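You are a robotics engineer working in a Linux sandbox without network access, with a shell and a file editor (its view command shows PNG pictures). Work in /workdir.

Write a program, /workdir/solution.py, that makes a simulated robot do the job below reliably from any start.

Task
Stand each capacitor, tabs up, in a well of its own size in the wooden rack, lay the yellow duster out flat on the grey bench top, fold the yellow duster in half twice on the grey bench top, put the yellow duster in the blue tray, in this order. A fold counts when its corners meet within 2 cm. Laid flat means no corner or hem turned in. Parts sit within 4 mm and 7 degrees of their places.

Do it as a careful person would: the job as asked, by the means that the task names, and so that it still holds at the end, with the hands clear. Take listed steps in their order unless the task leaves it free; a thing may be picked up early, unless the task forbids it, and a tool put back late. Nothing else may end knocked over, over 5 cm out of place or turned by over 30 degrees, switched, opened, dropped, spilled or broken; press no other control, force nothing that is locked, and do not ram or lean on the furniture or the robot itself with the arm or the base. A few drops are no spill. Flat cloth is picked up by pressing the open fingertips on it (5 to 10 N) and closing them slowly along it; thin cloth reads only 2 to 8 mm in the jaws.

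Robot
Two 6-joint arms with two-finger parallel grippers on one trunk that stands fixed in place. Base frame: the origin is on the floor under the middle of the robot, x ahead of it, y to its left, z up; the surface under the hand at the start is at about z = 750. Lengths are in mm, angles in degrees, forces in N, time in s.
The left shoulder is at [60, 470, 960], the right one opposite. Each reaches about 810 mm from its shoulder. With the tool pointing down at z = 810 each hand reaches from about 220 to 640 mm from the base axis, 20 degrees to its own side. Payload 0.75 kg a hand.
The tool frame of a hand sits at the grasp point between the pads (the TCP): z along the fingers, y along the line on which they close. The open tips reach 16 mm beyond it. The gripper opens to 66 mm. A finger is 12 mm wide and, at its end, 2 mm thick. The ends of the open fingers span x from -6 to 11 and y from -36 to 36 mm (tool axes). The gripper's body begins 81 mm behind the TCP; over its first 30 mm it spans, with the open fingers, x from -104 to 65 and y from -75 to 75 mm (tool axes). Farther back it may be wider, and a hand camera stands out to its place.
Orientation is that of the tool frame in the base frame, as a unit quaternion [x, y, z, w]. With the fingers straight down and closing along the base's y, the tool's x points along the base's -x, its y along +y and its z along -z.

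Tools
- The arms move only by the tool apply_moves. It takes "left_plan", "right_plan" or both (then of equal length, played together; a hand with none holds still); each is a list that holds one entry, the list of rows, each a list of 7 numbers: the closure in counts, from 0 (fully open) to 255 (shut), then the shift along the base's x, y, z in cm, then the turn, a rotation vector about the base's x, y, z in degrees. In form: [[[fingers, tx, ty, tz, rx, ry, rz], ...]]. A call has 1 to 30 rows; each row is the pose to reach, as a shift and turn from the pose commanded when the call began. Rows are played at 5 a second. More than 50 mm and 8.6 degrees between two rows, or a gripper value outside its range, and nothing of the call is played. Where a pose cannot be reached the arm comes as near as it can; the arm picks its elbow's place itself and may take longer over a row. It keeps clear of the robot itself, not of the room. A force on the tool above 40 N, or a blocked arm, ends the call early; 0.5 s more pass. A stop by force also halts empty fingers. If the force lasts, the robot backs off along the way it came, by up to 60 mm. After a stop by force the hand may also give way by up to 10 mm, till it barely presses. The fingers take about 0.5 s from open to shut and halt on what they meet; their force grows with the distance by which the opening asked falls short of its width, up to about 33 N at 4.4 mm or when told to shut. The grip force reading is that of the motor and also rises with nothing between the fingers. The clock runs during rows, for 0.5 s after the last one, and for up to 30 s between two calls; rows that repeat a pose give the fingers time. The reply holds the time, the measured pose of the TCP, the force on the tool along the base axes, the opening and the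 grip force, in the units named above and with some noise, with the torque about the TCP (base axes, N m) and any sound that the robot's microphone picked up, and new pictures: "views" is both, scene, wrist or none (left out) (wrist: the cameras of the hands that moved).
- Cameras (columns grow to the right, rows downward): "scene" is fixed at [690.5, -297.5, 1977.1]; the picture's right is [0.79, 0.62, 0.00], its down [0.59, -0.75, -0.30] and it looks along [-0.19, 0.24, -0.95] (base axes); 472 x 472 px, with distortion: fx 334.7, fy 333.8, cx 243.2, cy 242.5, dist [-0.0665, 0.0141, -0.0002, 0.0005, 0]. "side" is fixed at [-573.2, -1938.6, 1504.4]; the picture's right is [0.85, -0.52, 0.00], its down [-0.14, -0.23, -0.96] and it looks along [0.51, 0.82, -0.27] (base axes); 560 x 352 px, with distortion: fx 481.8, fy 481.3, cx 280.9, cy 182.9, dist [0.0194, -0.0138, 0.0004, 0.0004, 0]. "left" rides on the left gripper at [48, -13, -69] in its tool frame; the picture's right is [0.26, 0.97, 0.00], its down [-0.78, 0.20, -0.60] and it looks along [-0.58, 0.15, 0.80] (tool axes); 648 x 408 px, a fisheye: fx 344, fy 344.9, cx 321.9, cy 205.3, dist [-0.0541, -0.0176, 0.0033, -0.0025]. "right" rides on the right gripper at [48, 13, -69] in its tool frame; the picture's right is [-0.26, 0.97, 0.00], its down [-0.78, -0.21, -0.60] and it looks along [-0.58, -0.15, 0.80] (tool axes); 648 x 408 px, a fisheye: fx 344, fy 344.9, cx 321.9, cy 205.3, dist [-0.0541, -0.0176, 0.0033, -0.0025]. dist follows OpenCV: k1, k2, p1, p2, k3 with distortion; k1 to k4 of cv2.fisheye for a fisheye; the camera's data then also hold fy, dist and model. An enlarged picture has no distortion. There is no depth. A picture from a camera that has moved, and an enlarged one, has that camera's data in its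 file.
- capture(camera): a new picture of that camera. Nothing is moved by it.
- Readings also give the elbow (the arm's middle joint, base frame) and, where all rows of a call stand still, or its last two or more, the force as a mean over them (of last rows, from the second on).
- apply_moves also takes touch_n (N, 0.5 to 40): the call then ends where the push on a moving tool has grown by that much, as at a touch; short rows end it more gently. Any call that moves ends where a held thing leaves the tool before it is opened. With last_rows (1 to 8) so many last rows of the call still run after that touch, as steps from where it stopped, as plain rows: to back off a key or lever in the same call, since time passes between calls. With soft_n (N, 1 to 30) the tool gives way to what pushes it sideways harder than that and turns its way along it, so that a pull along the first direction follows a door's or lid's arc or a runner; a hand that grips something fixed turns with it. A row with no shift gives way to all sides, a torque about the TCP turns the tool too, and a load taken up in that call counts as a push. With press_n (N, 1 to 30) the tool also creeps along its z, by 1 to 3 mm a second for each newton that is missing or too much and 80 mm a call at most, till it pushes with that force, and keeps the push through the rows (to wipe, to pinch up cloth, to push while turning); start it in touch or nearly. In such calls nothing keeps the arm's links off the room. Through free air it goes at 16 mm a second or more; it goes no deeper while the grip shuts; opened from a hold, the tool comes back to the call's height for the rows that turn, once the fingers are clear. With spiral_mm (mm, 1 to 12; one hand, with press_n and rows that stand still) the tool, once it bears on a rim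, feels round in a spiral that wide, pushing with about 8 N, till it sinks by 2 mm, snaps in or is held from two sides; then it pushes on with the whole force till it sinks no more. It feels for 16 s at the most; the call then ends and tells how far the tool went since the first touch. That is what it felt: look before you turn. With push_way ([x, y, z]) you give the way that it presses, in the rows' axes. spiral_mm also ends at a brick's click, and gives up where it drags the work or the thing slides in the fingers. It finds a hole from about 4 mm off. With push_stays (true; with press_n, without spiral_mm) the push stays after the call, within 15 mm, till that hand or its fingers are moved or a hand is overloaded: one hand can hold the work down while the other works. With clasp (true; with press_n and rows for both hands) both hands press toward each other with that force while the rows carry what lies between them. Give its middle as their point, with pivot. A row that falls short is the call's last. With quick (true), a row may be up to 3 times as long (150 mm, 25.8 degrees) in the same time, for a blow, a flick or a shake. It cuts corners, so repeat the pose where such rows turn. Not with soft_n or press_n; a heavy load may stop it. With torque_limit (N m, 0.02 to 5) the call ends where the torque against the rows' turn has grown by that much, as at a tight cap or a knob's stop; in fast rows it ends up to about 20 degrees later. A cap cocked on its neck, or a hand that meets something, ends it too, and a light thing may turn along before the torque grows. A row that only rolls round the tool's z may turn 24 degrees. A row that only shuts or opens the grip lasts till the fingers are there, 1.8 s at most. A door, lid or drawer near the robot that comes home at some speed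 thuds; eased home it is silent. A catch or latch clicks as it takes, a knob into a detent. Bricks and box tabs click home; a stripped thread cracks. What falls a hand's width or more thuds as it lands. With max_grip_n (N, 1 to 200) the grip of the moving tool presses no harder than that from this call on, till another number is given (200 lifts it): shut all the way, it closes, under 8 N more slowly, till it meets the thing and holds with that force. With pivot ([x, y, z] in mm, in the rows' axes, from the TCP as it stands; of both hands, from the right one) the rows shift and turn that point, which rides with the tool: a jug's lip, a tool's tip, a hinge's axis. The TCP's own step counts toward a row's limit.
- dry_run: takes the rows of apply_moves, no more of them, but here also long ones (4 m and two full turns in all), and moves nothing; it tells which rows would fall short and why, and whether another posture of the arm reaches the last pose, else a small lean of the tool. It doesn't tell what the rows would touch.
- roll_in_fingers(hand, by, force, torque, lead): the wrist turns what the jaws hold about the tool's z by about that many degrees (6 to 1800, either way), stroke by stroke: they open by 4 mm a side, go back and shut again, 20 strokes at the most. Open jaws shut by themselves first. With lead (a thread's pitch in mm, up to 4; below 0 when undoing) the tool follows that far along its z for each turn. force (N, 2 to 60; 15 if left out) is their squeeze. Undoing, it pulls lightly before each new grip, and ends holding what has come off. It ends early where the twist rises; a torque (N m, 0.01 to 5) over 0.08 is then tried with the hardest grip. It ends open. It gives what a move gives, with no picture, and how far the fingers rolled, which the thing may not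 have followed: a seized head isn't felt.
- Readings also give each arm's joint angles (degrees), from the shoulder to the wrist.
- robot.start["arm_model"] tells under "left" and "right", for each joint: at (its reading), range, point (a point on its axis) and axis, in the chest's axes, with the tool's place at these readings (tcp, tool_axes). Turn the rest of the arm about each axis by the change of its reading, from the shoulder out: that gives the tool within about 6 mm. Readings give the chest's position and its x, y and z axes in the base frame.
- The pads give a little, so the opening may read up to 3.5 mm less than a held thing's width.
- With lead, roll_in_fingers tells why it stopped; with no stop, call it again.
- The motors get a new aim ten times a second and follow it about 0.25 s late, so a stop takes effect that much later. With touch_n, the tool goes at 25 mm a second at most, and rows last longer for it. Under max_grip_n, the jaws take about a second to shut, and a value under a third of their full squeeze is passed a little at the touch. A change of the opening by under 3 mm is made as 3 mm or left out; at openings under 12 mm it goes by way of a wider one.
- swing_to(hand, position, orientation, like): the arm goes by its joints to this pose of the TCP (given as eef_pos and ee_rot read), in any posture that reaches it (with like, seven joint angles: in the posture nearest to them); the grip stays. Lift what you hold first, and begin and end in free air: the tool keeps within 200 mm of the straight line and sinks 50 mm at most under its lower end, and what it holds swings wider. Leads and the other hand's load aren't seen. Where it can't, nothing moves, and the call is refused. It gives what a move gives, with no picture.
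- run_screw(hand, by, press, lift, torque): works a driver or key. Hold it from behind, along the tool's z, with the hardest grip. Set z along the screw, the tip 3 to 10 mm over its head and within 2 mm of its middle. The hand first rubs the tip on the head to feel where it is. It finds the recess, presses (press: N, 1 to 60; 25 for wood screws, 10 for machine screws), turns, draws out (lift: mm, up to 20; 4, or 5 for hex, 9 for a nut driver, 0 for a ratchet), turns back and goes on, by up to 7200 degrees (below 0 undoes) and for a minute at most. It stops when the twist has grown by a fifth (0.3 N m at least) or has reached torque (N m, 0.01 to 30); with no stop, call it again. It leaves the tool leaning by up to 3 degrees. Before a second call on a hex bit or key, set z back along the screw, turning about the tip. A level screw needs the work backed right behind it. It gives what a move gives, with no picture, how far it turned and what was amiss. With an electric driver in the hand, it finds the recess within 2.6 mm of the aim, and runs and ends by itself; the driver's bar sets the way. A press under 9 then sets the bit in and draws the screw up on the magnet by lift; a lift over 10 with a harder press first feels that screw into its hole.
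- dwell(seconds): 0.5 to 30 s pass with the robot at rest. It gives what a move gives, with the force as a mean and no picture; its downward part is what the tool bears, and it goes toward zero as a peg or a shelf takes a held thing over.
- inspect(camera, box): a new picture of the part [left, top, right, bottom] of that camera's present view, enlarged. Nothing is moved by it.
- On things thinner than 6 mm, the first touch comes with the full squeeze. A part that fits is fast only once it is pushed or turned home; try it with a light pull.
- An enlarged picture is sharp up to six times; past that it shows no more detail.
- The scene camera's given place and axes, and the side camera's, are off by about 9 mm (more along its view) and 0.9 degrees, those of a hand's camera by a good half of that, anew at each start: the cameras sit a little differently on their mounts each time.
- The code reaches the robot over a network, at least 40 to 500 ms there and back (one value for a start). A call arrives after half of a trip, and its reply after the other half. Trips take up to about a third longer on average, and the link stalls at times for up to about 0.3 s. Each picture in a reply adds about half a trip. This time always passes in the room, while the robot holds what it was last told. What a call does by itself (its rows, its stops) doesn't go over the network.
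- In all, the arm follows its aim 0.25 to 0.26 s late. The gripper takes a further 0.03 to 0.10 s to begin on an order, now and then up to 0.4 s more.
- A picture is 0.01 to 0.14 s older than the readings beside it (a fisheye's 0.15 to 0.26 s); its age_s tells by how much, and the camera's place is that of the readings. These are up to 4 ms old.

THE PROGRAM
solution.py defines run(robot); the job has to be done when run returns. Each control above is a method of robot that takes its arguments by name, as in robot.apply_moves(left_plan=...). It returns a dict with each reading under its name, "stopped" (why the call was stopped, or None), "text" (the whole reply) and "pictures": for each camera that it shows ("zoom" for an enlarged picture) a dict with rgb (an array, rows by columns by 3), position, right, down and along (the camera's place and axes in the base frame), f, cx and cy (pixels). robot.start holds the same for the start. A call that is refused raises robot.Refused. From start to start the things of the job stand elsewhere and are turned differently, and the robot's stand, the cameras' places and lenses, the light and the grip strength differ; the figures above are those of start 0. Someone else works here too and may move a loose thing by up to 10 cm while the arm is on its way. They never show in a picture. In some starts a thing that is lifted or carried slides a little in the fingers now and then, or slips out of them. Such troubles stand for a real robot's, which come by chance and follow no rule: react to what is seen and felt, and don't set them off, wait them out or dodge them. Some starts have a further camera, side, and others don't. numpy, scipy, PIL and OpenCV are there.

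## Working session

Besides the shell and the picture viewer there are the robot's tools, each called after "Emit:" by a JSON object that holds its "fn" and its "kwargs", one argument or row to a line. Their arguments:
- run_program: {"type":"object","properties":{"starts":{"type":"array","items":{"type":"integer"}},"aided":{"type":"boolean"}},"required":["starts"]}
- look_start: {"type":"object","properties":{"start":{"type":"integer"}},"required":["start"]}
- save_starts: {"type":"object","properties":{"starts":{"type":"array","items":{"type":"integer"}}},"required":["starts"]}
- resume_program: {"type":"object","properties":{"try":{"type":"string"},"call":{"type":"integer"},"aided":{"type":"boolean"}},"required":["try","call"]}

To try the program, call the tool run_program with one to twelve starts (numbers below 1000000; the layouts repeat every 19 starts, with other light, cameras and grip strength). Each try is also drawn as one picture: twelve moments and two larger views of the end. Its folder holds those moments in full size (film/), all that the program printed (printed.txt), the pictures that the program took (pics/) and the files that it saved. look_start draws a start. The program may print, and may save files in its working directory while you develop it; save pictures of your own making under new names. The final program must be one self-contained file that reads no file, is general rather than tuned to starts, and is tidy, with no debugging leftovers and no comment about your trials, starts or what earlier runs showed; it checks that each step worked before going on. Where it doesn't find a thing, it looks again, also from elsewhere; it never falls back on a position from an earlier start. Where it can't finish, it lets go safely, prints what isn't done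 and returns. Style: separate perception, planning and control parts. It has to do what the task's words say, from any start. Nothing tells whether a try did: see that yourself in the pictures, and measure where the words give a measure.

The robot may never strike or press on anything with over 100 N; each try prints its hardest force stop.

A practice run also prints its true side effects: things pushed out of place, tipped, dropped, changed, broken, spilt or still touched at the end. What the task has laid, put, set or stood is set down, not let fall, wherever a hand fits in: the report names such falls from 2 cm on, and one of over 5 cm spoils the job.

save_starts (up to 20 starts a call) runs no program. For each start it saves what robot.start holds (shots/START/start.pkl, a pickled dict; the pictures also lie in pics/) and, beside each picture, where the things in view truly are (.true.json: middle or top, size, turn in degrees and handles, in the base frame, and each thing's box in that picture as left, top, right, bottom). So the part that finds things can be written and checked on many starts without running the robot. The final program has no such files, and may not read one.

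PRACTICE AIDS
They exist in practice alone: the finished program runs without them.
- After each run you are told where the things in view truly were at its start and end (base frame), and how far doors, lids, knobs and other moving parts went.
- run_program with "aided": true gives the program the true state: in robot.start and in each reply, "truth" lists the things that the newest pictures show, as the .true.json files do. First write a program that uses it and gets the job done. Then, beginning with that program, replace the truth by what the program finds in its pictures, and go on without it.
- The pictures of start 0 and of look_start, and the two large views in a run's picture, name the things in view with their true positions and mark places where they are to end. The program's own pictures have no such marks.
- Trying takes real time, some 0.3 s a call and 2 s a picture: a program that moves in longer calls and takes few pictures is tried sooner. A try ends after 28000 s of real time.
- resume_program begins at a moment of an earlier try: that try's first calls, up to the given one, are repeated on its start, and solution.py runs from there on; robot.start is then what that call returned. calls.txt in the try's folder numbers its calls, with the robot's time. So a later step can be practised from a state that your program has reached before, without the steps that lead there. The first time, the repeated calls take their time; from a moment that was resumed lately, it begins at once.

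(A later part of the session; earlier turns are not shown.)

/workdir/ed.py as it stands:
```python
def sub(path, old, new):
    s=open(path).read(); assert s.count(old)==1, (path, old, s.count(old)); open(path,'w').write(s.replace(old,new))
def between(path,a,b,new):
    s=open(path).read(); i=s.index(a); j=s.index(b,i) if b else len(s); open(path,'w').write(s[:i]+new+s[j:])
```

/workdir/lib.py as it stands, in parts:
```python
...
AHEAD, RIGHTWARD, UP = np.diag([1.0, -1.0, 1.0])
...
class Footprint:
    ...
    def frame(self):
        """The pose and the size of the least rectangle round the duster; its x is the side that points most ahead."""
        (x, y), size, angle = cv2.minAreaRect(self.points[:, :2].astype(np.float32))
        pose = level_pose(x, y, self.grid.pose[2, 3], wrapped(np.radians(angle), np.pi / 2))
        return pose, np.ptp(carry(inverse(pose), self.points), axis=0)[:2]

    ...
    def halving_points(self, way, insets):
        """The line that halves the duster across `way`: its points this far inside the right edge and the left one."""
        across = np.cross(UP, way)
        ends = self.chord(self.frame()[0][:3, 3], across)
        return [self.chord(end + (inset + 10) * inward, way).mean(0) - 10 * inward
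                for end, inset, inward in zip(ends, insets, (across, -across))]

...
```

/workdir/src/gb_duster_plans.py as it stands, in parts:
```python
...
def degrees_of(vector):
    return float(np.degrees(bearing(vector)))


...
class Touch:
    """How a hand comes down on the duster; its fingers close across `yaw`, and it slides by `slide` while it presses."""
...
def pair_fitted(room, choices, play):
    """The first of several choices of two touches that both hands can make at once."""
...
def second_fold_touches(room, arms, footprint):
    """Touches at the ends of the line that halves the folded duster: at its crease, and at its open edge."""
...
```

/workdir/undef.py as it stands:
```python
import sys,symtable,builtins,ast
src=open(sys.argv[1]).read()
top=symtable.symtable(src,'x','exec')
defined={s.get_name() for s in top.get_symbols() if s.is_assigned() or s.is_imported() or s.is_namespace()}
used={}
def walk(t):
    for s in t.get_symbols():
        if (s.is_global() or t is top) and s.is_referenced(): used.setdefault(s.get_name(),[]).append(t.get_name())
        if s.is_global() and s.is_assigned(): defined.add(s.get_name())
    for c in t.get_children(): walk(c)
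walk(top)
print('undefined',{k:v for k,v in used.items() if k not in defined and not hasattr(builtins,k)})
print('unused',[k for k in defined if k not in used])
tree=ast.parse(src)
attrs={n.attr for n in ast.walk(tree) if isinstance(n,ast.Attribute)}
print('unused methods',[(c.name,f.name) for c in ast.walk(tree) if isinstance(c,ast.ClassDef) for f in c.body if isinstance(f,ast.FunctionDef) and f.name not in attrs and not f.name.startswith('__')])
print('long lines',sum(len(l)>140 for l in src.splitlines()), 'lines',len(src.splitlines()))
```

```bash
cd /workdir && cat src/l_spreading.py src/e_duster.py
```

```text
# ======================================================================================================
# The job: looking at the duster, and what the fingers do on it
# ======================================================================================================

def look_at_duster(rig, room, level=CLOTH_Z, view=None):
    """The duster's footprint from the scene camera; the hands' cameras fill in what their arms hide."""
    def masked(view, hidden):
        return view, hidden | view.covered_by(np.vstack([rack_points(room.rack, 2), at_height(rack_points(room.rack, 2), BENCH_Z)]))

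    view = view or rig.overview()
    whole = Footprint([masked(view, hidden_by_arms(rig, view))], Grid(at_level(room.bench, level), BENCH_SIZE + (60, 0), 3.0))
    if not whole.cloth.any():
        raise Trouble('the duster is not in sight')
    low, high = whole.points.min(0) - 45, whole.points.max(0) + 45
    grid = Grid(make_pose((low + high) / 2), high - low, 1.0)
    view = rig.overview(np.vstack(whole.outlines)[:, None] + circle(25, 8)[0])
    pictures = [masked(view, hidden_by_arms(rig, view))]
    footprint = Footprint(pictures, grid)
    if len(footprint.unseen_border()) > 20:
        footprint = Footprint(pictures + [masked(*hand_view(rig, arm)) for arm in rig.arms], grid)
    return footprint


def holds_cloth(arm):
    return arm.closure == closure_for(0) and arm.opening > 0.9


def check_holds(*arms):
    if not all(holds_cloth(arm) for arm in arms):
        raise Trouble('the duster is not in the fingers')


def carry_duster(rig, routes, speed=150.0):
    rig.move(routes, speed=speed, spin=40.0, free=False)
    check_holds(*routes)


def high_pose(arm, pose, height=TRAVEL_Z):
    """The pose above this one from which an empty hand passes over everything."""
    tip = carry(pose, TIP)
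    high = within_reach(arm.model, at_height(tip, max(height, tip[2])), pose[:3, :3])
    return pose if high is None else high


def go_empty(rig, goals):
    """Takes empty hands to these poses, over the things on the bench."""
    rig.move({arm: [high_pose(arm, arm.pose), *joint_route(arm, high_pose(arm, arm.pose), high_pose(arm, pose)), pose]
              for arm, pose in goals.items()}, speed=220.0, spin=55.0)


def stand_back(rig, *arms):
    for arm in arms or rig.arms:
        arm.closure = min(arm.closure, closure_for(30))
    go_empty(rig, {arm: resting_pose(arm.side) for arm in arms or rig.arms})


def look_afresh(rig, room, level=CLOTH_Z):
    """Takes the hands out of the way, follows the tray and the rack if these have been moved, and finds the duster."""
    stand_back(rig)
    view = rig.overview()
    follow_furniture(rig, room, view)
    return look_at_duster(rig, room, level, view)


def hover(rig, touches):
    for touch in touches:
        touch.arm.closure = closure_for(touch.opening)
    go_empty(rig, {touch.arm: touch.hover() for touch in touches})


def aim(rig, touches, footprint, window=80):
    """Takes the hands over their places, and corrects these by their own cameras; tells if the duster is still there."""
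    hover(rig, touches)
    drifts = [footprint.drift(*hand_view(rig, touch.arm), touch.point, window) for touch in touches]
    seen = [drift for drift in drifts if drift is not None]
    for touch, drift in zip(touches, drifts if seen else ()):
        touch.point = touch.point + (seen[0] if drift is None else drift)
    return bool(seen)


def press_on(rig, touches, force):
    rig.move({touch.arm: [touch.pose(15), touch.pose(4)] for touch in touches}, speed=80, free=False)
    rig.press({touch.arm: [touch.pose()] * 3 for touch in touches}, force)


def slide_along(rig, touches, shares, force, openings=None):
    return rig.press({touch.arm: [touch.pose(0, share) for share in shares] for touch in touches}, force, openings)


def gather(rig, touches, force):
    """Closes the pressed fingertips slowly along the duster, and eases the push so that they shut on the pleats."""
    rows = np.outer(np.linspace(1, 0, 9)[1:], [touch.opening for touch in touches])
    for _ in range(4):                       # a call ends early when the cloth gives way between the fingers
        rows = rows[min(len(rows) - 1, np.sum(rows.max(1) > max(touch.arm.opening for touch in touches) - 2)):]
        if not slide_along(rig, touches, ramp(-rows[:, 0], -touches[0].opening, -18), force, rows)['stopped']:
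            break
    for lighter in (2, -1):
        slide_along(rig, touches, [1] * 3, lighter)


def pinch_up(rig, touches, force):
    """Gathers a pleat in each hand, and lifts the pleats a little."""
    press_on(rig, touches, force)
    gather(rig, touches, force)
    carry_duster(rig, {touch.arm: [touch.pose(12, 1)] for touch in touches}, speed=30)


def lift_off(rig, *arms):
    routes = {arm: [high_pose(arm, shifted(arm.pose, 22 * (UP - arm.pose[:3, 2])), 0.0)] for arm in arms}
    for _ in range(3):
        with suppress(Slip):                 # the cloth is meant to stay behind
            return rig.move(routes, speed=100, free=False)


def open_pleats(rig, touches):
    """Sets the pleats down, and opens the pressed fingers to draw them flat."""
    press_on(rig, touches, 4)
    opening = touches[0].opening
    slide_along(rig, touches, np.r_[np.linspace(0, 1, 7)[1:], 1, 1], 4, np.r_[np.linspace(8, opening, 6)[1:], [opening] * 3])
    rig.press({touch.arm: [touch.arm.pose] * 2 for touch in touches}, 0)
    lift_off(rig, *(touch.arm for touch in touches))


def drag(rig, touches):
    """Slides the duster along under the pressed fingertips."""
    hover(rig, touches)
    press_on(rig, touches, 2)
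    rows = int(max(np.linalg.norm(touch.slide) for touch in touches) / 9) + 2
    slide_along(rig, touches, np.r_[np.linspace(0, 1, rows)[1:], 1, 1], 2)
    lift_off(rig, *(touch.arm for touch in touches))


def release(rig, *arms):
    rig.grip({arm: 30.0 for arm in arms})
    lift_off(rig, *arms)


# ======================================================================================================
# The job: laying the duster out flat
# ======================================================================================================

def hang_up(rig, room, arm):
    """Lifts the duster by one hand till it hangs free, while the other one makes ready below."""
    other, pose = rig.other(arm), hanging_pose(room, arm)
    other.closure = 0.0
    start = high_pose(arm, arm.pose, 900.0)
    carry_duster(rig, {arm: [start, *joint_route(arm, start, pose)]}, speed=180)
    go_empty(rig, {other: side_views(room, other, arm.tip - 430 * UP)[0]})


def look_at_hang(rig, room, holder):
    """The free hand looks at the hanging duster from several sides; gives its silhouettes and its lowest tip."""
    arm, tip = rig.other(holder), holder.tip - 430 * UP
    for _ in range(2):
        silhouettes, poses = [], side_views(room, arm, tip)
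        for pose in min((poses, poses[::-1]), key=lambda order: separation(order[0], arm.pose)[1]):
            rig.go(arm, pose, speed=200, spin=45)
            silhouettes.append(Silhouette(*hand_view(rig, arm), holder.tip))
        tip, former = lowest_tip(silhouettes, holder.tip), tip
        if tip[2] < former[2] + 60:
            break
    return silhouettes, tip


def take_lowest_corner(rig, room, holder):
    """The free hand grips the corner that hangs lowest; if that hangs broadside on, or is missed, the duster is turned."""
    arm = rig.other(holder)
    for turns, hanging_yaw in enumerate(HANGING_YAWS):
        if turns:
            carry_duster(rig, {holder: joint_route(holder, holder.pose, hanging_pose(room, holder, hanging_yaw))})
        grip = lowest_grip(room, arm, *look_at_hang(rig, room, holder))
        if grip is None:
            continue
        width, point, yaw = grip
        if turns == 0 and width > 28 and yaw < 75:
            continue
        rig.go(arm, level_hand(arm, point, 100, yaw), speed=200, spin=45)
        rig.go(arm, level_hand(arm, point, -5, yaw), speed=90)
        rig.grip({arm: 0.0})
        if holds_cloth(arm):
            return
        arm.closure = 0.0
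        rig.go(arm, level_hand(arm, point, 130, yaw))
    raise Trouble('the fingers miss the lowest corner')


def hold_level(rig, room, holder, x, z, yaws):
    """Brings the two hands, one above the other, to the same height, with the duster just slack between them."""
    arms, middle = rig.arms, lane(room)[1] + 20
    span = 0.93 * np.linalg.norm(holder.tip - rig.other(holder).tip)
    half_way = {arm: np.r_[x - 40, middle + arm.sign * 0.35 * span, z + 70 + (0.33 if arm is holder else -0.33) * span,
                           -75 * arm.sign, 65] for arm in arms}
    stops = [[np.r_[arm.tip, degrees_of(arm.pose[:3, 2]), 85] for arm in arms], [half_way[arm] for arm in arms],
             [np.r_[x, middle + arm.sign * span / 2, z, yaw, 35] for arm, yaw in zip(arms, yaws)]]
    carry_duster(rig, pair_routes(room, arms, stops))
    return span


def hold_by_diagonal(rig, room, holder):
    """Passes the duster from hand to hand till they hold opposite corners; gives the upper hand, and how often it was passed."""
    for passes in range(5):
        hang_up(rig, room, holder)
        take_lowest_corner(rig, room, holder)
        if np.linalg.norm(rig.left.tip - rig.right.tip) > 0.78 * np.hypot(*DUSTER_SIZE):
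            return holder, passes
        hold_level(rig, room, holder, lane(room)[0] + 140, 1100.0, (-55, 55))
        rig.grip({holder: FULL_OPENING})
        rig.go(holder, shifted(holder.pose, (0, 120 * holder.sign, 30)))
        holder = rig.other(holder)
    raise Trouble('the duster does not hang out')


def lay_from_diagonal(rig, room, holder, keeper):
    """Lays the duster down as two triangles whose tips trail; gives the pinch for one of these, and the footprint."""
    near, middle = lane(room)
    yaws = [(10 if arm is keeper else -55) * arm.sign for arm in rig.arms]
    span = hold_level(rig, room, holder, near + 220, 1060.0, yaws)
    right = middle - (235 if keeper is rig.left else 205)
    path = ((220, 1060, 35), (310, 1010, 35), (290, 950, 30), (190, 880, 20), (90, 815, 10), (20, 775, 5))
    carry_duster(rig, pair_routes(room, rig.arms, [
        [(near + x, right + span, z, yaws[0], lean), (near + x, right, max(z, OVER_TRAY_Z), yaws[1], lean)] for x, z, lean in path]))
    footprint = look_at_duster(rig, room)
    touch = apex_touch(room, rig.arms, footprint, keeper)
    if touch is None:
        raise Trouble('no third corner of the duster lies open')
    return touch, footprint


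def raise_edge(rig, room):
    """Lifts the duster by the short edge between the hands till it hangs free."""
    (near, middle), (left, right) = lane(room), rig.arms
    centre, yaw = (left.tip + right.tip) / 2, degrees_of(left.tip - right.tip) - 90
    start = [np.r_[arm.tip + 30 * UP, degrees_of(arm.pose[:3, 1]) - 90, 25] for arm in rig.arms]
    stops = [start, abreast(*centre[:2], 880, 35, 0.7 * yaw), abreast(near + 140, middle, 1060, 55, 0.1 * yaw),
             abreast(near + 12, middle, 1150, 70)]
    carry_duster(rig, pair_routes(room, rig.arms, stops))


def lay_away(rig, room):
    """Lays the hanging duster out away from the robot, after a stroke over the bench that unrolls its free corners."""
    near, middle = lane(room)

    def along(*path):
        return pair_routes(room, rig.arms, [abreast(near + x, middle, z, lean) for x, z, lean in path])

    hang = 12, 1150, 70
    carry_duster(rig, along(hang, (30, 1110, 70), (110, 1050, 70), (330, 1030, 70), (300, 1100, 72), (240, 1150, 72), hang), 200)
    touches = far_edge_touches(room, rig.arms)
    end = touches[0].point[0] - near
    carry_duster(rig, along(hang, (22, 1118, 70), (52, 1080, 70), (end - 170, 945, 60), (end - 45, 810, 42), (end - 10, 775, 38)), 130)
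    open_pleats(rig, touches)
    drag(rig, smoothing_touches(room, rig.arms, look_afresh(rig, room)))


def take_by_short_edge(rig, room, footprint):
    """Gets from any heap to a pleat in each hand, at the two ends of a short edge.

    Only a pleat that was pinched on a flat corner lets that corner lie flat again, so it takes two such.
    """
    touch = first_touch(room, rig.arms, footprint)
    hover(rig, [touch])
    pinch_up(rig, [touch], 10)
    for lays in range(5):
        holder, passes = hold_by_diagonal(rig, room, touch.arm)
        keeper = holder if lays > 0 and passes == 0 else None
        touch, footprint = lay_from_diagonal(rig, room, holder, keeper)
        other = rig.other(touch.arm)
        release(rig, *([touch.arm] if other is keeper else rig.arms))
        if other is not keeper:
            stand_back(rig, other)
        if not aim(rig, [touch], footprint):
            raise Trouble('the duster is not where it was')
        pinch_up(rig, [touch], 7)
        if other is keeper:
            return
    raise Trouble('the duster does not open out')


def put_down(rig, room):
    """Lets the duster down on the bench anyhow, if a hand holds it."""
    holder = max(filter(holds_cloth, rig.arms), key=lambda arm: arm.tip[2], default=None)
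    if holder is not None:
        other, (near, middle), sign = rig.other(holder), lane(room), holder.sign
        rig.grip({other: FULL_OPENING})
        stand_back(rig, other)
        route = single_route(room, holder, [(near + 240, middle - 70 * sign, 1220, -50 * sign, 60),
                                            (near + 45, middle + 100 * sign, 775, -50 * sign, 10)])
        start = high_pose(holder, holder.pose, 900.0)
        rig.move({holder: [start, *joint_route(holder, start, route[0]), *route]}, free=False)
        release(rig, holder)


def lay_out_flat(rig, room):
    for attempt in range(12):
        try:
            put_down(rig, room)
            footprint = look_afresh(rig, room)
            if lies_flat(footprint):
                return
            touches = far_corner_touches(room, rig.arms, footprint) if attempt % 3 else None
            if touches is None:
                take_by_short_edge(rig, room, footprint)
            elif aim(rig, touches, footprint):
                pinch_up(rig, touches, 7)
            else:
                continue
            raise_edge(rig, room)
            lay_away(rig, room)
        except Trouble as trouble:
            print(f'Taking the duster up anew: {trouble}.')
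    raise Trouble('the duster does not lie flat')


# ======================================================================================================
# Perception: the duster
# ======================================================================================================

def stripe_colour(rgb):
    return ramp(-shares(rgb)[0], -0.8, -0.6)


def cloth_pattern(rgb):
    return np.stack([cloth_colour(rgb), cloth_colour(rgb) * stripe_colour(rgb)], -1)


@dataclass(eq=False)
class Corner:
    """A corner of the duster's outline."""
    point: np.ndarray
    sides: np.ndarray                        # the two directions that lead away from it
    likeness: float                          # of the pattern to that at a true corner
    blunt: float                             # how much of its tip is missing

    @property
    def inward(self):
        return unit(self.sides.sum(0))

    @property
    def true(self):
        return self.likeness > 0.6


class Footprint:
    """The duster as it lies on a level, from pictures and their masks; each picture fills in what those before it hide."""

    def __init__(self, pictures, grid):
        self.grid, self.seen = grid, np.zeros(grid.points.shape[:2], bool)
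        self.rgb = np.full(grid.points.shape, GREY, np.float32)
        for view, hidden in pictures:
            new = (view.sample(grid.points, ~hidden) > 0.99) & ~self.seen
            self.rgb[new] = view.sample(grid.points, smooth(view.rgb, 0.5))[new]
            self.seen |= new
        cloth = cv2.morphologyEx((cloth_colour(self.rgb) > 0.5).astype(np.uint8), cv2.MORPH_OPEN, np.ones((3, 3)))
        contours = [each for each in cv2.findContours(cloth, cv2.RETR_EXTERNAL, cv2.CHAIN_APPROX_NONE)[0]
                    if cv2.contourArea(each) * grid.step ** 2 > 600 and self._yellow_within(each)]
        self.cloth = cv2.drawContours(np.zeros_like(cloth), contours, -1, 1, cv2.FILLED) > 0
        self.outlines = [grid.point(each[:, 0]) for each in contours]

    def _yellow_within(self, contour):
        inside = cv2.drawContours(np.zeros(self.seen.shape, np.uint8), [contour], -1, 1, cv2.FILLED) > 0
        return np.mean(blueness(self.rgb[inside]) < -0.42) > 0.2

    @property
    def points(self):
        return self.grid.points[self.cloth]

    @property
    def area(self):
        return self.cloth.sum() * self.grid.step ** 2

    def value(self, image, points):
        return values_at(image, self.grid.cell(points), 0.0)

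    def depth(self):
        """How far each cell lies inside the outline."""
        return cv2.distanceTransform(self.cloth.astype(np.uint8), cv2.DIST_L2, 3) * self.grid.step

    def unseen_border(self):
        """Points of the outline at which the duster may go on out of sight."""
        points = np.vstack(self.outlines + [np.zeros((0, 3))])
        return points[self.value(cv2.erode(self.seen.astype(np.uint8), np.ones((5, 5)), borderValue=0), points) < 0.5]

    def _likeness(self, point, sides):
        u, v = np.meshgrid(np.arange(2.0, 64.0), np.arange(2.0, 64.0))
        points = point + u[..., None] * sides[0] + v[..., None] * sides[1]
        shown = self.value(self.cloth, points) > 0.99
        if shown.mean() < 0.6:
            return 0.0
        stripes = self.value(stripe_colour(self.rgb), points)[shown]
        patterns = [smooth(((u + a) % CHECK < STRIPE) | ((v + b) % CHECK < STRIPE), 2.0)[shown]
                    for a, b in itertools.product((0, STRIPE), repeat=2)]
        return max(unit(stripes - stripes.mean()) @ unit(pattern - pattern.mean()) for pattern in patterns)

    def _corner_at(self, line, index):
        reach = np.linalg.norm(line - line[index], axis=1)
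        arms = []
        for way in (-1, 1):
            run = (index + way * np.arange(min(len(line), int(60 / self.grid.step)))) % len(line)
            run = run[:np.argmax(np.r_[reach[run], np.inf] > 32)]
            points = line[run[reach[run] > 6]]
            if len(points) < 8:
                return None
            _, spread, axes = np.linalg.svd(points - points.mean(0), full_matrices=False)
            if spread[1] > 1.3 * np.sqrt(len(points)) or self.value(self.seen, points + 3 * unit(line[index] - line.mean(0))).mean() < 0.6:
                return None
            arms.append((points.mean(0), axes[0] * np.sign(axes[0] @ (points.mean(0) - line[index]))))
        (first, first_way), (second, second_way) = arms
        if abs(first_way @ second_way) > 0.45:
            return None
        sides = np.array([first_way, second_way])
        point = first + first_way * np.linalg.solve((sides * [[1], [-1]]).T[:2], (second - first)[:2])[0]
        blunt = flat_distance(line, point).min()
        if blunt > 9 or self.value(self.cloth, (point + 15 * sides.sum(0))[None])[0] < 0.5:
            return None
        return Corner(point, sides, self._likeness(point, sides), blunt)

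    def corners(self):
        """The outline's square corners, the truest first."""
        found, span = [], int(20 / self.grid.step)
        for line in self.outlines:
            sharpness = np.sum(unit(np.roll(line, span, 0) - line) * unit(np.roll(line, -span, 0) - line), 1)
            for index in np.argsort(-sharpness):
                if sharpness[index] < -0.6:
                    break
                if sharpness[index] >= sharpness.take(np.arange(index - span // 2, index + span // 2), mode='wrap').max():
                    corner = self._corner_at(line, index)
                    if corner is not None and all(flat_distance(corner.point, other.point) > 10 for other in found):
                        found.append(corner)
        return sorted(found, key=lambda corner: -corner.likeness)

    def rectangle(self, size, tolerance):
        """Four points round the outline, if that is a whole rectangle of this size, its long side first; else None."""
        corners = [corner.point for corner in self.corners() if corner.blunt < 0.55 * tolerance]
        for points in itertools.combinations(corners, 4):
            points = np.array(sorted(points, key=lambda point: bearing(point - np.mean(points, 0))))
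            points = np.roll(points, int(flat_distance(points[0], points[1]) < flat_distance(points[1], points[2])), 0)
            lengths = flat_distance(points, np.roll(points, -1, 0))
            sides = outline(points, 4, 0)[0]
            if (np.abs(lengths - np.tile(size, 2)).max() < tolerance
                    and cKDTree(np.vstack(self.outlines)).query(sides)[0].max() < tolerance):
                return points
        return None

    def frame(self):
        """The pose and the size of the least rectangle round the duster; its x is the side that points most ahead."""
        (x, y), size, angle = cv2.minAreaRect(self.points[:, :2].astype(np.float32))
        pose = level_pose(x, y, self.grid.pose[2, 3], wrapped(np.radians(angle), np.pi / 2))
        return pose, np.ptp(carry(inverse(pose), self.points), axis=0)[:2]

    def chord(self, point, way):
        """The two points at which the line through `point` leaves the duster, the one behind first."""
        strip = Grid(level_pose(*point, bearing(way)), (900, 16), 1.0)
        along = strip.local[0, self.value(self.cloth, strip.points).mean(0) > 0.5, 0]
        if len(along) == 0:
            raise Trouble('the duster is not whole in the picture')
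        return point + np.outer(along[[0, -1]], way)

    def near_width(self):
        """The duster's width just inside its near edge."""
        pose, size = self.frame()
        return flat_distance(*self.chord(pose[:3, 3] + (24 - size[0] / 2) * pose[:3, 0], pose[:3, 1]))

    def halving_points(self, way, insets):
        """The line that halves the duster across `way`: its points this far inside the right edge and the left one."""
        across = np.cross(UP, way)
        ends = self.chord(self.frame()[0][:3, 3], across)
        return [self.chord(end + (inset + 10) * inward, way).mean(0) - 10 * inward
                for end, inset, inward in zip(ends, insets, (across, -across))]

    def follows(self, point, way):
        """How well the stripes round `point` run along and across `way`, from -1 to 1."""
        patch = Grid(level_pose(*point, bearing(way)), (70, 70), 1.0)
        across, along = np.gradient(smooth(self.value(stripe_colour(self.rgb), patch.points), 1.5))
        slopes = along + 1j * across
        return np.cos(np.angle(np.sum(slopes ** 4 / (np.abs(slopes) ** 2 + 1e-9))))

    def drift(self, view, hidden, point, window):
        """By how much a close view shows the duster shifted near `point`; None if it shows something else there."""
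        near, wide = (Grid(make_pose(at_height(point, self.grid.pose[2, 3])), (size, size), 1.0) for size in (window, window + 30))
        shown = (view.sample(near.points, ~hidden) > 0.99).astype(np.float32)
        known = smooth(cloth_pattern(self.value(self.rgb, wide.points)), 1.2)
        seen = smooth(cloth_pattern(view.sample(near.points, smooth(view.rgb, 1.0))), 1.2)
        costs = cv2.matchTemplate(known, seen, cv2.TM_SQDIFF, mask=shown) / max(shown.sum(), 1.0)
        cost, _, cell, _ = cv2.minMaxLoc(costs)
        shift = np.r_[wide.half - near.half - cell, 0.0]
        return shift if cost < 0.07 and np.abs(shift).max() < 14 else None


def edge_near(view, point, way):
    """Where a close view shows the duster beginning along `way` from `point`."""
    strip = Grid(level_pose(*point, bearing(way)), (90, 40), 0.5)
    cloth = ndimage.binary_opening(cloth_colour(view.sample(strip.points, smooth(view.rgb, 0.7))) > 0.4, np.ones((1, 6)))
    rows = cloth.any(1) & ~cloth[:, 0]
    if rows.mean() < 0.5:
        raise Trouble('its edge is not where it should be')
    return point + np.percentile(strip.local[0, cloth[rows].argmax(1), 0], 15) * way


class Silhouette:
    """The duster that hangs from `top`, as a camera beside its lower end sees it."""

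    def __init__(self, view, hidden, top):
        warmth = -blueness(smooth(view.rgb, 0.8))
        parts, _ = ndimage.label((warmth > np.clip(np.median(warmth), -0.05, 0.08) + 0.16) & ~hidden)
        self.origin, self.rays = view.position, view.rays(np.argwhere(parts)[:, ::-1])
        self.way = unit(at_height(top - self.origin, 0.0))
        self.left = np.cross(UP, self.way)
        aside, up = self._passing(top)
        labels, below = parts[parts > 0], (np.abs(aside) < 90) & (up > -400) & (up < 0)
        if below.sum() < 200:
            raise Trouble('the hanging duster is not in sight')
        self.rays = self.rays[labels == np.bincount(labels[below]).argmax()]

    def _passing(self, point):
        """How far to the left of `point`, and how far above it, each ray passes."""
        spots = self.origin - point + self.rays * (self.way @ (point - self.origin) / np.maximum(self.rays @ self.way, 0.05))[:, None]
        return spots @ self.left, spots[:, 2]

    def tips(self, near):
        """The rays to the few lowest tips of the outline."""
        aside, up = self._passing(near)
        order = np.argsort(up)
        rim = order[np.unique(np.round(aside[order] / 3), return_index=True)[1]]
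        tips = rim[up[rim] == ndimage.minimum_filter1d(up[rim], 9)]
        return self.rays[tips[np.argsort(up[tips])[:4]]]

    def section(self, point):
        """How far to the left of `point` the nearest part at its height begins and ends."""
        aside, up = self._passing(point)
        aside = np.sort(aside[np.abs(up) < np.abs(up).min() + 5])
        run = min(np.split(aside, np.flatnonzero(np.diff(aside) > 4) + 1), key=lambda run: np.abs(run).min())
        return run[[0, -1]]


def lowest_tip(silhouettes, top):
    """The lowest point on which several silhouettes agree."""
    origins = np.array([each.origin for each in silhouettes])
    tips = [crossing(origins, np.array(rays)) for rays in itertools.product(*(each.tips(top) for each in silhouettes))]
    return min(tips, key=lambda tip: tip[0][2] + 8 * max(0.0, tip[1] - 3) + 2 * max(0.0, flat_distance(tip[0], top) - 110))[0]


def place_above_tip(silhouettes, tip, height):
    """A point of the hanging duster at this height, as near to its lowest tip as there is room for the fingers."""
    point, sides, asides = at_height(tip, height), np.array([each.left for each in silhouettes]), []
    for each in silhouettes:
        ends = each.section(point)
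        asides.append(np.clip(np.clip(0, *ends) + np.array([-18, 18]), *ends).mean())
    return point + np.linalg.solve(sides.T @ sides + 0.1 * np.eye(3), sides.T @ asides)


def lies_flat(footprint):
    """Whether the duster lies open with its length ahead, and with no corner or hem turned in."""
    points = footprint.rectangle(DUSTER_SIZE, 10)
    return points is not None and abs(unit(points[1] - points[0])[0]) > 0.96


def has_size(footprint, least, most):
    size = footprint.frame()[1]
    return bool(np.all((size > least) & (size < most))) and footprint.area > 0.8 * np.prod(least)


def lies_halved(footprint):
    """A layer that lies askew makes the outline larger, and a hem that is turned in makes it smaller."""
    return has_size(footprint, DUSTER_SIZE / (2, 1) - 7, DUSTER_SIZE / (2, 1) + (18, 11))


def lies_quartered(footprint, play=0.0):
    return has_size(footprint, DUSTER_SIZE / 2 - (8, 5) - play, DUSTER_SIZE / 2 + (22, 16) + play)
```

```bash
cd /workdir && cat dev_m0.py dev_n1.py; cat lg.sh; cat build.py
```

```text
def begin(robot,path):
    global SPY,rig,room,L,R,E
    rig,E=load_state(robot,'/workdir/runs/'+path+'.pkl'); SPY=rig.robot; room=E['room']; L,R=rig.arms
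    for a in rig.arms: a.guessed=getattr(a,'guessed',False)
    return rig
def gauge():
    if 'T' not in E:
        rig.overview(); rk=SPY.truth['wooden capacitor rack']; tr=SPY.truth['blue tray']
        a=np.array(rk['centre'][:2])-tr['centre'][:2]; b=room.rack[:2,3]-room.tray[:2,3]
        dy=bearing(b)-bearing(a); E['T']=level_pose(*room.rack[:2,3],0,dy)@inverse(level_pose(*rk['centre'][:2],0,0)); print('gauge',pose_change(E['T']))
    return E['T']
def tc(new=False):
    if new: SPY.capture(camera='scene')
    return carry(E['T'],np.array(SPY.truth['yellow duster']['own_corners']))
def I(x): return np.round(np.asarray(x,float)).astype(int).tolist()
def hands(): return f"L{I(L.tip)} {L.opening} R{I(R.tip)} {R.opening}"
def save(name): save_state(rig,name,**E)
def snap(tag):
    near,mid=lane(room); rig.overview(at_height(np.array([near+190,mid])+circle(290,8)[0][:,:2],750.)); print('   *',tag,'call',SPY.before+len(SPY.log),I(tc()),hands())
def tstr(t): return None if t is None else f"{t.arm.side} {I(t.point[:2])} yaw {t.yaw:.0f} lean {t.lean:.0f}"
FMT.update(look_at_duster=lambda r,a:f"area {r.area/1e3:.1f} frame {I(r.frame()[1])} "+' '.join(f"{I(c.point[:2])}/{c.likeness:.2f}/{c.blunt:.0f}" for c in r.corners())+f" truth {I(tc())} spread {spread(tc())}",
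  first_touch=lambda r,a:tstr(r),apex_touch=lambda r,a:tstr(r),far_corner_touches=lambda r,a:r and [tstr(t) for t in r],
  lowest_grip=lambda r,a:r and (I(r[0]),I(r[1]),I(r[2])),lowest_tip=lambda r,a:f"{I(r)} truth {I(tc()[tc()[:,2].argmin()])}",
  first_fold_touches=lambda r,a:[tstr(t) for t in r],second_fold_touches=lambda r,a:[tstr(t) for t in r],crease_touch=lambda r,a:tstr(r),aim_inside_edge=lambda r,a:(tstr(a[2]),tstr(r)),lies_flat=lambda r,a:r,lies_halved=lambda r,a:r,lies_quartered=lambda r,a:r,
  aim=lambda r,a:(r,[tstr(t) for t in a[1]]),follow_furniture=lambda r,a:(I(a[1].tray[:2,3]),I(a[1].rack[:2,3])))
for n in 'pinch_up hang_up take_lowest_corner hold_level raise_edge lay_away put_down open_pleats drag'.split(): FMT[n]=lambda r,a:hands()
_drift=Footprint.drift
def drift(s,*a):
    k=cv2.minMaxLoc; got=[]
    def m(c): got.append(k(c)[0]); return k(c)
    cv2.minMaxLoc=m
    try: r=_drift(s,*a)
    finally: cv2.minMaxLoc=k
    print('    drift',r,'cost %.3f'%got[0]); return r
Footprint.drift=drift
trace(*[n for n in FMT if n in globals()])

def spread(c): return round(max(np.linalg.norm(a-b) for a in c for b in c))
def hs(tag,ref=None):
    c=tc(True); t=np.zeros(3) if ref is None else ref.tip; d=c-t
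    print('   #',tag,'x',I(d[:,0]),'y',I(d[:,1]),'z',I(d[:,2]),'spread',spread(c),L.opening,R.opening,'top',SPY.truth['yellow duster'].get('top',''))

def after(n,fn):
    f=globals()[n]
    def g(*a,**k):
        r=f(*a,**k); fn(n,r,a); return r
    globals()[n]=g
NSAVE=[0]
def keep(n,r,a): NSAVE[0]+=1; save(f'{NSAVE[0]:02d}_{n}')
for n in ('lay_out_flat','fold_away','fold_rightward','take_by_short_edge'): after(n,keep)

class Stop(BaseException): pass
_print=print; NT=[0,2]
def print(*a,**k):
    _print(*a,**k)
    if str(a[0]).startswith(('Taking','Laying')):
        NT[0]+=1
        if NT[0]>=NT[1]: raise Stop()
def _cc(r,a):
    rig,room,cap,hold=a[:4]
    return f'{cap.kind.name} slide {pose_change(inverse(hold.taken)@hold.pose)[[0,2,4]]} {r} rack {room.rack[:2,3]} {np.degrees(yaw_of(room.rack)):.1f} op {rig.left.opening}'
F2={'carry_capacitor':_cc,'sight_standing':lambda r,a:f'{a[2].kind.name} {a[2].foot} -> {r}',
 'list_capacitors':lambda r,a:[(c.kind.name,*I(c.foot[:2]),c.well) for c in r],
 'photograph_rack':lambda r,a:(len(r[0]),len(r[1])),'calibrate':lambda r,a:(r[1][:2,3],r[2].astype(int)),
 'next_transfer':lambda r,a:r and (r[0].kind.name,)+tuple(map(float,r[1:])),'next_shift':lambda r,a:r and r[0].kind.name,
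 'stand_in_well':lambda r,a:'','scout':lambda r,a:'','shift_capacitor':lambda r,a:''}
def safe(f):
    def g(*a):
        try: return f(*a)
        except Exception as e: return f'(fmt {e!r})'
    return g
FMT.update(F2); trace(*F2)
for n in FMT: FMT[n]=safe(FMT[n])
PH=['']
def zoom(a,tag=''):
    v=rig.look(a,carry(a.pose,TIP)+30*box_corners(np.array([2.,2]))+5*UP+(-8,0,0)); save_view(v,f'z{SPY.before+len(SPY.log):04d}_{tag}.png')
def phase(n):
    f=globals()[n]
    def g(*a,**k):
        PH[0]=n
        try: return f(*a,**k)
        finally: PH[0]=''
    globals()[n]=g
for n in ('fold_away','fold_rightward','draw_into_tray'): phase(n)
F3={'raise_ridge':lambda r,a:'','grip_ridge':lambda r,a:hands(),'release':lambda r,a:'','draw_into_tray':lambda r,a:''}
for n in F3: FMT[n]=safe(F3[n])
trace(*F3)
_nw=Footprint.near_width
def near_width(s):
    r=_nw(s); print('    near_width %.1f'%r); return r
Footprint.near_width=near_width
_grip=Rig.grip
def grip(s,o,*a,**k):
    if PH[0]=='fold_rightward' and R in o and o[R]==0: zoom(R,'low'); print('      low',hands())
    _grip(s,o,*a,**k)
    if PH[0]=='fold_rightward' and 0 in o.values(): hs('shut')
Rig.grip=grip
after('gather',lambda n,r,a:PH[0] and print('      gathered',hands()))
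after('grip_ridge',lambda n,r,a:zoom(R,n))
after('press_on',lambda n,r,a:PH[0]=='draw_into_tray' and (print('      pressed',hands()),zoom(R,n)))
after('pinch_up',lambda n,r,a:PH[0]=='draw_into_tray' and (zoom(R,n),hs(n)))
after('aim_inside_edge',lambda n,r,a:None)
after('carry_duster',lambda n,r,a:PH[0] and (a[2] if len(a)>2 else 0)>50 and hs(PH[0]))
_rel=release
def release(rig,*arms):
    if PH[0]: print('      releasing',hands())
    _rel(rig,*arms)
for n in ('raise_edge',): after(n,lambda n,r,a:snap(n))
NT[:]=0,5
NL=[0]
_print2=print
def print(*a,**k):
    _print2(*a,**k)
    if str(a[0]).startswith('Laying'):
        NL[0]+=1
        if NL[0]>=1: raise Stop()
def run(robot):
    global SPY,rig,room,L,R,E
    SPY=Spy(robot); rig=Rig(SPY); L,R=rig.arms
    try:
        room,views=survey(rig); E={'room':room}; gauge()
        save_state(rig,'surveyed',views=views,**E)
        rack_capacitors(rig,room,views); save('racked')
        fold_and_stow(rig,room); print('DONE')
    except (Trouble,Stop) as e: print('GAVE UP',e)
    hs('END'); save('end')
#!/bin/bash
# lg.sh run : compact log
date; cut -c1-${2:-210} runs/$1/log.txt | sed 's/ gf [0-9.]* F \[[^]]*\]//g; s/ stopped None//; s/  */ /g'
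import glob,sys
s=''.join(open(f).read() for f in sorted(glob.glob('/workdir/src/*.py')))
open('/workdir/lib.py','w').write(s)
if len(sys.argv)>1:
    if sys.argv[1]=='lib': sys.exit()
    s+='\n'+open('/workdir/dev_common.py').read()+''.join('\n'+open(f).read() for f in sys.argv[1:])
open('/workdir/solution.py','w').write(s.rstrip()+'\n')
```

```bash
cd /workdir && python3 - <<'E'
from ed import *
p='src/gb_duster_plans.py'
between(p,'def second_fold_touches','def moved_to','''def second_fold_touches(room, arms, footprint, openings=(64.0, 64.0), tilts=(0.0, 0.0)):
    """Touches at the ends of the line that halves the folded duster: at its crease, and at its open edge."""
    far, near = footprint.halving_points(footprint.frame()[0][:3, 1], (17, 12))
    far = far - 4 * RIGHTWARD                # the left hand can't tilt at this end, so its lower half lands short
    yaw = degrees_of(far - near)
    return pair_fitted(room, ([Touch(arm, point, yaw, lean, opening, tilt=tilt)
                               for arm, point, lean, opening, tilt in zip(arms, (far, near), (3.0, near_lean), openings, tilts)]
                              for near_lean in (22.0, 26.0, 30.0, 34.0)), 0)


def ridge_touches(room, arms, footprint):
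    """Grips on the ends of the ridge, tilted to leave more to the right half, which goes round the outside of a bend as it is laid."""
    return second_fold_touches(room, arms, footprint, (44.0, 54.0), (-22.0, -10.0))


''')
E
sed -n '/^def second_fold_touches/,/^def crease_routes/p' src/gb_duster_plans.py; python3 build.py lib; cat an41.py | head -80
```

```text
def second_fold_touches(room, arms, footprint, openings=(64.0, 64.0), tilts=(0.0, 0.0)):
    """Touches at the ends of the line that halves the folded duster: at its crease, and at its open edge."""
    far, near = footprint.halving_points(footprint.frame()[0][:3, 1], (17, 12))
    far = far - 4 * RIGHTWARD                # the left hand can't tilt at this end, so its lower half lands short
    yaw = degrees_of(far - near)
    return pair_fitted(room, ([Touch(arm, point, yaw, lean, opening, tilt=tilt)
                               for arm, point, lean, opening, tilt in zip(arms, (far, near), (3.0, near_lean), openings, tilts)]
                              for near_lean in (22.0, 26.0, 30.0, 34.0)), 0)


def ridge_touches(room, arms, footprint):
    """Grips on the ends of the ridge, tilted to leave more to the right half, which goes round the outside of a bend as it is laid."""
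    return second_fold_touches(room, arms, footprint, (44.0, 54.0), (-22.0, -10.0))


def moved_to(room, touch, point):
    moved = fitted(room, replace(touch, point=point))
    if moved is None:
        raise Trouble('the duster lies out of reach')
    return moved


def crease_routes(room, touches, travel, path, slack=0.0):
# dry run of the cloth plans with a fake robot that follows perfectly
from off import *
import lib
rig,E=load_state(None,'runs/012_start13/racked.pkl'); L,R=rig.arms
rooms=load('rooms.pkl')
class Fake(Rig):
    def know_command(s,a): pass
    def move(s,routes,speed=160,spin=36,free=True):
        arms=list(routes); timed=timed_rows([[a.pose]+list(routes[a]) for a in arms],speed,spin)
        tr=[a.joints_along(p) for a,p in zip(arms,timed)]
        s.t+=len(timed[0])*.2+.9
        for k in range(len(timed[0])):
            for a,t in zip(arms,tr): a.joints=t[k]
            for a in arms:
                c=s.room.clearance(a.pose,a.opening if a.closure<250 else 5)
                if c<s.worst[0]: s.worst=(round(c),s.tag,a.side,a.tip.round())
                pit=np.degrees(a.joints[4])
                if pit<s.pitch[0]: s.pitch=(round(pit),s.tag,a.side)
            g=hands_gap(L.pose,R.pose)
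            if g<s.gap[0]: s.gap=(round(g),s.tag)
            if s.show and k%s.show==0: print('    ',s.tag,*[(a.tip.round(),a.pose[:3,2].round(2)) for a in s.arms],round(g))
    def press(s,routes,f,openings=None):
        for a in routes:
            a.joints=a.joints_along(routes[a])[-1]
            if openings is not None: o=np.max(openings[-1]); a.closure=closure_for(o); a.opening=max(2,o)
        s.t+=2; return {'stopped':None}
    def grip(s,o,rows=1):
        for a in o: a.closure=closure_for(o[a]); a.opening=max(2,o[a])
rig.__class__=Fake; rig.show=0
def tag(t): rig.tag=t
def fake_view(rig,a):
    class V: position=(a.pose@a.model.seat)[:3,3]
    return V,None
lib.hand_view=fake_view
def rect(x,y,size,yaw=0):
    fp=Footprint.__new__(Footprint); fp.grid=Grid(make_pose((x,y,751.5)),(480,420),1.0)
    fp.cloth=within(carry(inverse(level_pose(x,y,0,np.radians(yaw))),fp.grid.points),np.array(size,float)); fp.drift=lambda *a:np.zeros(3); return fp
def start(room):
    rig.room=room; rig.worst=(99,); rig.gap=(999,); rig.pitch=(99,); rig.t=0
    for a in rig.arms: a.joints=a.model.joints_for(resting_pose(a.side)); a.closure=0; a.opening=66
def ts(t): return (t.arm.side[0],t.point[:2].round(),round(t.yaw),round(t.lean))
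def dry(room,holder,keep=True,apex='near',PICK=1):
    start(room); near,mid=lane(room); dx=room.bench[0,3]-600
    tag('first'); t=any_touch(room,[holder],np.array([389+dx,125 if holder is L else 0,751.5]),40.)
    hover(rig,[t]); pinch_up(rig,[t],7); tag('hang'); hang_up(rig,room,holder); tag('low')
    class Sil:
        def __init__(s,v,h,top): s.origin=v.position; s.left=np.cross(UP,unit(at_height(top-s.origin,0))); s.p=top+(20,10,-462)
        def tips(s,n): return unit(s.p-s.origin)[None]
        def section(s,p): return np.array([-1,1])*(20+PICK*s.left[1]*30)
    lib.Silhouette=Sil
    take_lowest_corner(rig,room,holder); print('   yaw',round(degrees_of(rig.other(holder).pose[:3,2])),end=' '); tag('diag')
    class FP:
        follows=lambda *a:0; drift=lambda *a:np.zeros(3)
        def corners(s):
            k=holder if apex=='near' else rig.other(holder); p=at_height(k.tip+(195,-k.sign*125,0),751.5); a=unit(at_height(k.tip-p,0))
            return [Corner(p,np.array([a,square_to(a,np.array([0,-k.sign,0.]))]),1,0)]
    lib.look_at_duster=lambda *a:FP()
    t,fp=lay_from_diagonal(rig,room,holder,holder if keep else None)
    tag('apex'); release(rig,t.arm)
    if not keep: release(rig,rig.other(t.arm)); stand_back(rig,rig.other(t.arm))
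    aim(rig,[t],fp); pinch_up(rig,[t],7)
    if keep:
        lib.look_afresh=lambda *a:(stand_back(rig),rect(near+200,mid,DUSTER_SIZE))[1]
        tag('raise'); raise_edge(rig,room); tag('lay'); lay_away(rig,room); tag('back'); stand_back(rig)
    else: tag('down'); put_down(rig,room)
    return ts(t),rig.worst,rig.gap,rig.pitch,round(rig.t)
def folds(room,yaw=0):
    start(room); near,mid=lane(room); out=[]
    def see(fp): lib.look_afresh=lambda *a:(stand_back(rig),fp)[1]; return fp
    lib.lies_flat=lambda fp:True; rig.look=lambda a:None; lib.edge_near=lambda v,p,w:p-3*w
    fp=see(rect(near+208,mid,DUSTER_SIZE,yaw)); out+=map(ts,first_fold_touches(room,rig.arms,fp))
    tag('f1'); fold_away(rig,room); out.append(rig.worst); rig.worst=(99,)
    fp=see(rect(FIRST_HANG_X+124,mid,(198,298),yaw)); out+=map(ts,second_fold_touches(room,rig.arms,fp))
    fps=[fp,rect(FIRST_HANG_X+124,mid,(198,285),yaw),rect(FIRST_HANG_X+120,mid,(198,272),yaw)]
    lib.look_afresh=lambda *a:(stand_back(rig),fps.pop(0))[1]
    tag('f2'); fold_rightward(rig,room); out.append(rig.worst); rig.worst=(99,)
    fps=[rect(FIRST_HANG_X+124,mid+35,(200,150),yaw),rect(*room.tray[:2,3]+(0,90),(200,150),yaw),rect(*room.tray[:2,3],(200,150),yaw)]
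    lib.look_afresh=lambda *a:(stand_back(rig),fps.pop(0))[1]
    tag('tray'); rig.room=room.with_open_tray(); draw_into_tray(rig,room)
    return out,rig.worst,rig.gap,rig.pitch,round(rig.t)
```

```bash
cd /workdir && time python3 an41.py f all 2>&1 | cut -c1-420 | tail -45
```

```text
0 [('l', array([ 468.,  163.]), -90, 6), ('r', array([ 468., -103.]), 90, 12), (5, 'f1', 'left', array([ 464.,  159.,  802.])), ('l', array([ 463.,   34.]), 1, 9), ('r', array([ 296.,   30.]), 1, 22), (7, 'f2', 'right', array([302.,  -0., 768.]))] (12, 'tray', 'right', array([ 450., -312.,  773.])) (16, 'f2') (22, 'tray', 'right') 129
1 [('l', array([ 468.,  163.]), -90, -21), ('r', array([ 468., -103.]), 90, 12), (5, 'f1', 'left', array([ 468.,  168.,  756.])), ('l', array([ 463.,   34.]), 1, 9), ('r', array([ 296.,   30.]), 1, 22), (7, 'f2', 'right', array([302.,  -0., 768.]))] (12, 'tray', 'right', array([ 450., -312.,  773.])) (13, 'f1') (22, 'tray', 'right') 129
2 [('l', array([ 444.,  163.]), -90, 12), ('r', array([ 444., -103.]), 90, 12), (15, 'f1', 'right', array([444., -98., 756.])), ('l', array([ 463.,   34.]), 1, 9), ('r', array([ 296.,   30.]), 1, 22), (3, 'f2', 'right', array([302.,  -0., 768.]))] (12, 'tray', 'right', array([ 400., -312.,  773.])) (16, 'f2') (22, 'tray', 'right') 129
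3 [('l', array([ 468.,  163.]), -90, 12), ('r', array([ 468., -103.]), 90, 12), (15, 'f1', 'right', array([468., -98., 756.])), ('l', array([ 463.,   34.]), 1, 9), ('r', array([ 296.,   30.]), 1, 22), (7, 'f2', 'right', array([302.,  -0., 768.]))] (12, 'tray', 'right', array([ 450., -312.,  773.])) (16, 'f2') (22, 'tray', 'right') 129
4 [('l', array([ 468.,  163.]), -90, 12), ('r', array([ 468., -103.]), 90, 12), (15, 'f1', 'right', array([468., -98., 756.])), ('l', array([ 463.,   34.]), 1, 9), ('r', array([ 296.,   30.]), 1, 22), (7, 'f2', 'right', array([302.,  -0., 768.]))] (12, 'tray', 'right', array([ 450., -312.,  773.])) (16, 'f2') (22, 'tray', 'right') 129
5 [('l', array([ 468.,  158.]), -90, 12), ('r', array([ 468., -108.]), 90, 12), (10, 'f1', 'left', array([ 473.,  153.,  765.])), ('l', array([ 463.,   29.]), 1, 9), ('r', array([ 296.,   25.]), 1, 22), (6, 'f2', 'right', array([302.,  -8., 774.]))] (12, 'tray', 'right', array([ 450., -312.,  773.])) (16, 'f2') (22, 'f2', 'right') 129
6 [('l', array([ 468.,  163.]), -90, 12), ('r', array([ 468., -103.]), 90, 12), (15, 'f1', 'right', array([468., -98., 756.])), ('l', array([ 463.,   34.]), 1, 9), ('r', array([ 296.,   30.]), 1, 22), (7, 'f2', 'right', array([302.,  -0., 768.]))] (12, 'tray', 'right', array([ 450., -312.,  773.])) (16, 'f2') (22, 'tray', 'right') 129
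7 [('l', array([ 468.,  163.]), -90, 12), ('r', array([ 468., -103.]), 90, 12), (15, 'f1', 'right', array([468., -98., 756.])), ('l', array([ 463.,   34.]), 1, 9), ('r', array([ 296.,   30.]), 1, 22), (7, 'f2', 'right', array([302.,  -0., 768.]))] (12, 'tray', 'right', array([ 450., -312.,  773.])) (16, 'f2') (22, 'tray', 'right') 129
8 [('l', array([ 444.,  163.]), -90, 12), ('r', array([ 444., -103.]), 90, 12), (5, 'f1', 'left', array([ 473.,  158.,  805.])), ('l', array([ 463.,   34.]), 1, 9), ('r', array([ 296.,   30.]), 1, 22), (3, 'f2', 'right', array([302.,  -0., 768.]))] (12, 'tray', 'right', array([ 400., -312.,  773.])) (16, 'f2') (22, 'tray', 'right') 129
9 [('l', array([ 468.,  163.]), -90, 12), ('r', array([ 468., -103.]), 90, 12), (15, 'f1', 'right', array([468., -98., 756.])), ('l', array([ 463.,   34.]), 1, 9), ('r', array([ 296.,   30.]), 1, 22), (7, 'f2', 'right', array([302.,  -0., 768.]))] (12, 'tray', 'right', array([ 450., -312.,  773.])) (16, 'f2') (22, 'tray', 'right') 129
10 [('l', array([ 444.,  163.]), -90, 12), ('r', array([ 444., -103.]), 90, 12), (15, 'f1', 'right', array([444., -98., 756.])), ('l', array([ 463.,   34.]), 1, 9), ('r', array([ 296.,   30.]), 1, 22), (3, 'f2', 'right', array([302.,  -0., 768.]))] (12, 'tray', 'right', array([ 400., -312.,  773.])) (16, 'f2') (22, 'tray', 'right') 129
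11 [('l', array([ 444.,  163.]), -90, 12), ('r', array([ 444., -103.]), 90, 12), (15, 'f1', 'right', array([444., -98., 756.])), ('l', array([ 463.,   34.]), 1, 9), ('r', array([ 296.,   30.]), 1, 22), (3, 'f2', 'right', array([302.,  -0., 768.]))] (12, 'tray', 'right', array([ 400., -312.,  773.])) (16, 'f2') (22, 'tray', 'right') 129
12 [('l', array([ 468.,  163.]), -90, 12), ('r', array([ 468., -103.]), 90, 12), (5, 'f1', 'left', array([ 447.,  158.,  789.])), ('l', array([ 463.,   34.]), 1, 9), ('r', array([ 296.,   30.]), 1, 22), (7, 'f2', 'right', array([302.,  -0., 768.]))] (12, 'tray', 'right', array([ 450., -312.,  773.])) (16, 'f2') (22, 'tray', 'right') 129
13 [('l', array([ 468.,  163.]), -90, 12), ('r', array([ 468., -103.]), 90, 12), (15, 'f1', 'right', array([468., -98., 756.])), ('l', array([ 463.,   34.]), 1, 9), ('r', array([ 296.,   30.]), 1, 22), (7, 'f2', 'right', array([302.,  -0., 768.]))] (12, 'tray', 'right', array([ 450., -312.,  773.])) (16, 'f2') (22, 'tray', 'right') 129
14 [('l', array([ 468.,  158.]), -90, 12), ('r', array([ 468., -108.]), 90, 12), (11, 'f1', 'right', array([ 468., -103.,  756.])), ('l', array([ 463.,   29.]), 1, 9), ('r', array([ 296.,   25.]), 1, 22), (7, 'f2', 'right', array([302.,  -7., 774.]))] (12, 'tray', 'right', array([ 450., -312.,  773.])) (16, 'f2') (22, 'f2', 'right') 129
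15 [('l', array([ 468.,  163.]), -90, 12), ('r', array([ 468., -103.]), 90, 12), (15, 'f1', 'right', array([468., -98., 756.])), ('l', array([ 463.,   34.]), 1, 9), ('r', array([ 296.,   30.]), 1, 22), (7, 'f2', 'right', array([302.,  -0., 768.]))] (12, 'tray', 'right', array([ 450., -312.,  773.])) (16, 'f2') (22, 'tray', 'right') 129
16 [('l', array([ 444.,  163.]), -90, 12), ('r', array([ 444., -103.]), 90, 12), (11, 'f1', 'left', array([ 473.,  158.,  765.])), ('l', array([ 463.,   34.]), 1, 9), ('r', array([ 296.,   30.]), 1, 22), (3, 'f2', 'right', array([302.,  -0., 768.]))] (12, 'tray', 'right', array([ 400., -312.,  773.])) (16, 'f2') (22, 'tray', 'right') 129
17 [('l', array([ 444.,  163.]), -90, 12), ('r', array([ 444., -103.]), 90, 12), (7, 'f1', 'left', array([ 473.,  158.,  765.])), ('l', array([ 463.,   34.]), 1, 9), ('r', array([ 296.,   30.]), 1, 22), (3, 'f2', 'right', array([302.,  -0., 768.]))] (12, 'tray', 'right', array([ 400., -312.,  773.])) (16, 'f2') (22, 'tray', 'right') 129
18 [('l', array([ 444.,  163.]), -90, 12), ('r', array([ 444., -103.]), 90, 12), (15, 'f1', 'right', array([444., -98., 756.])), ('l', array([ 463.,   34.]), 1, 9), ('r', array([ 296.,   30.]), 1, 22), (3, 'f2', 'right', array([302.,  -0., 768.]))] (12, 'tray', 'right', array([ 400., -312.,  773.])) (16, 'f2') (22, 'tray', 'right') 129
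real	1m13.702s
user	1m23.088s
sys	0m0.616s
```

```bash
cd /workdir && sed -i 's/^NT\[:\]=0,5/NT[:]=0,6/; s/if NL\[0\]>=1: raise Stop()/if NL[0]>=2: raise Stop()/' dev_n1.py && python3 build.py dev_m0.py dev_n1.py && python3 undef.py solution.py
```

```text
undefined {}
unused ['run', 'begin', '_U', 'P']
unused methods [('_P', 'reducer_override')]
long lines 10 lines 3247
```

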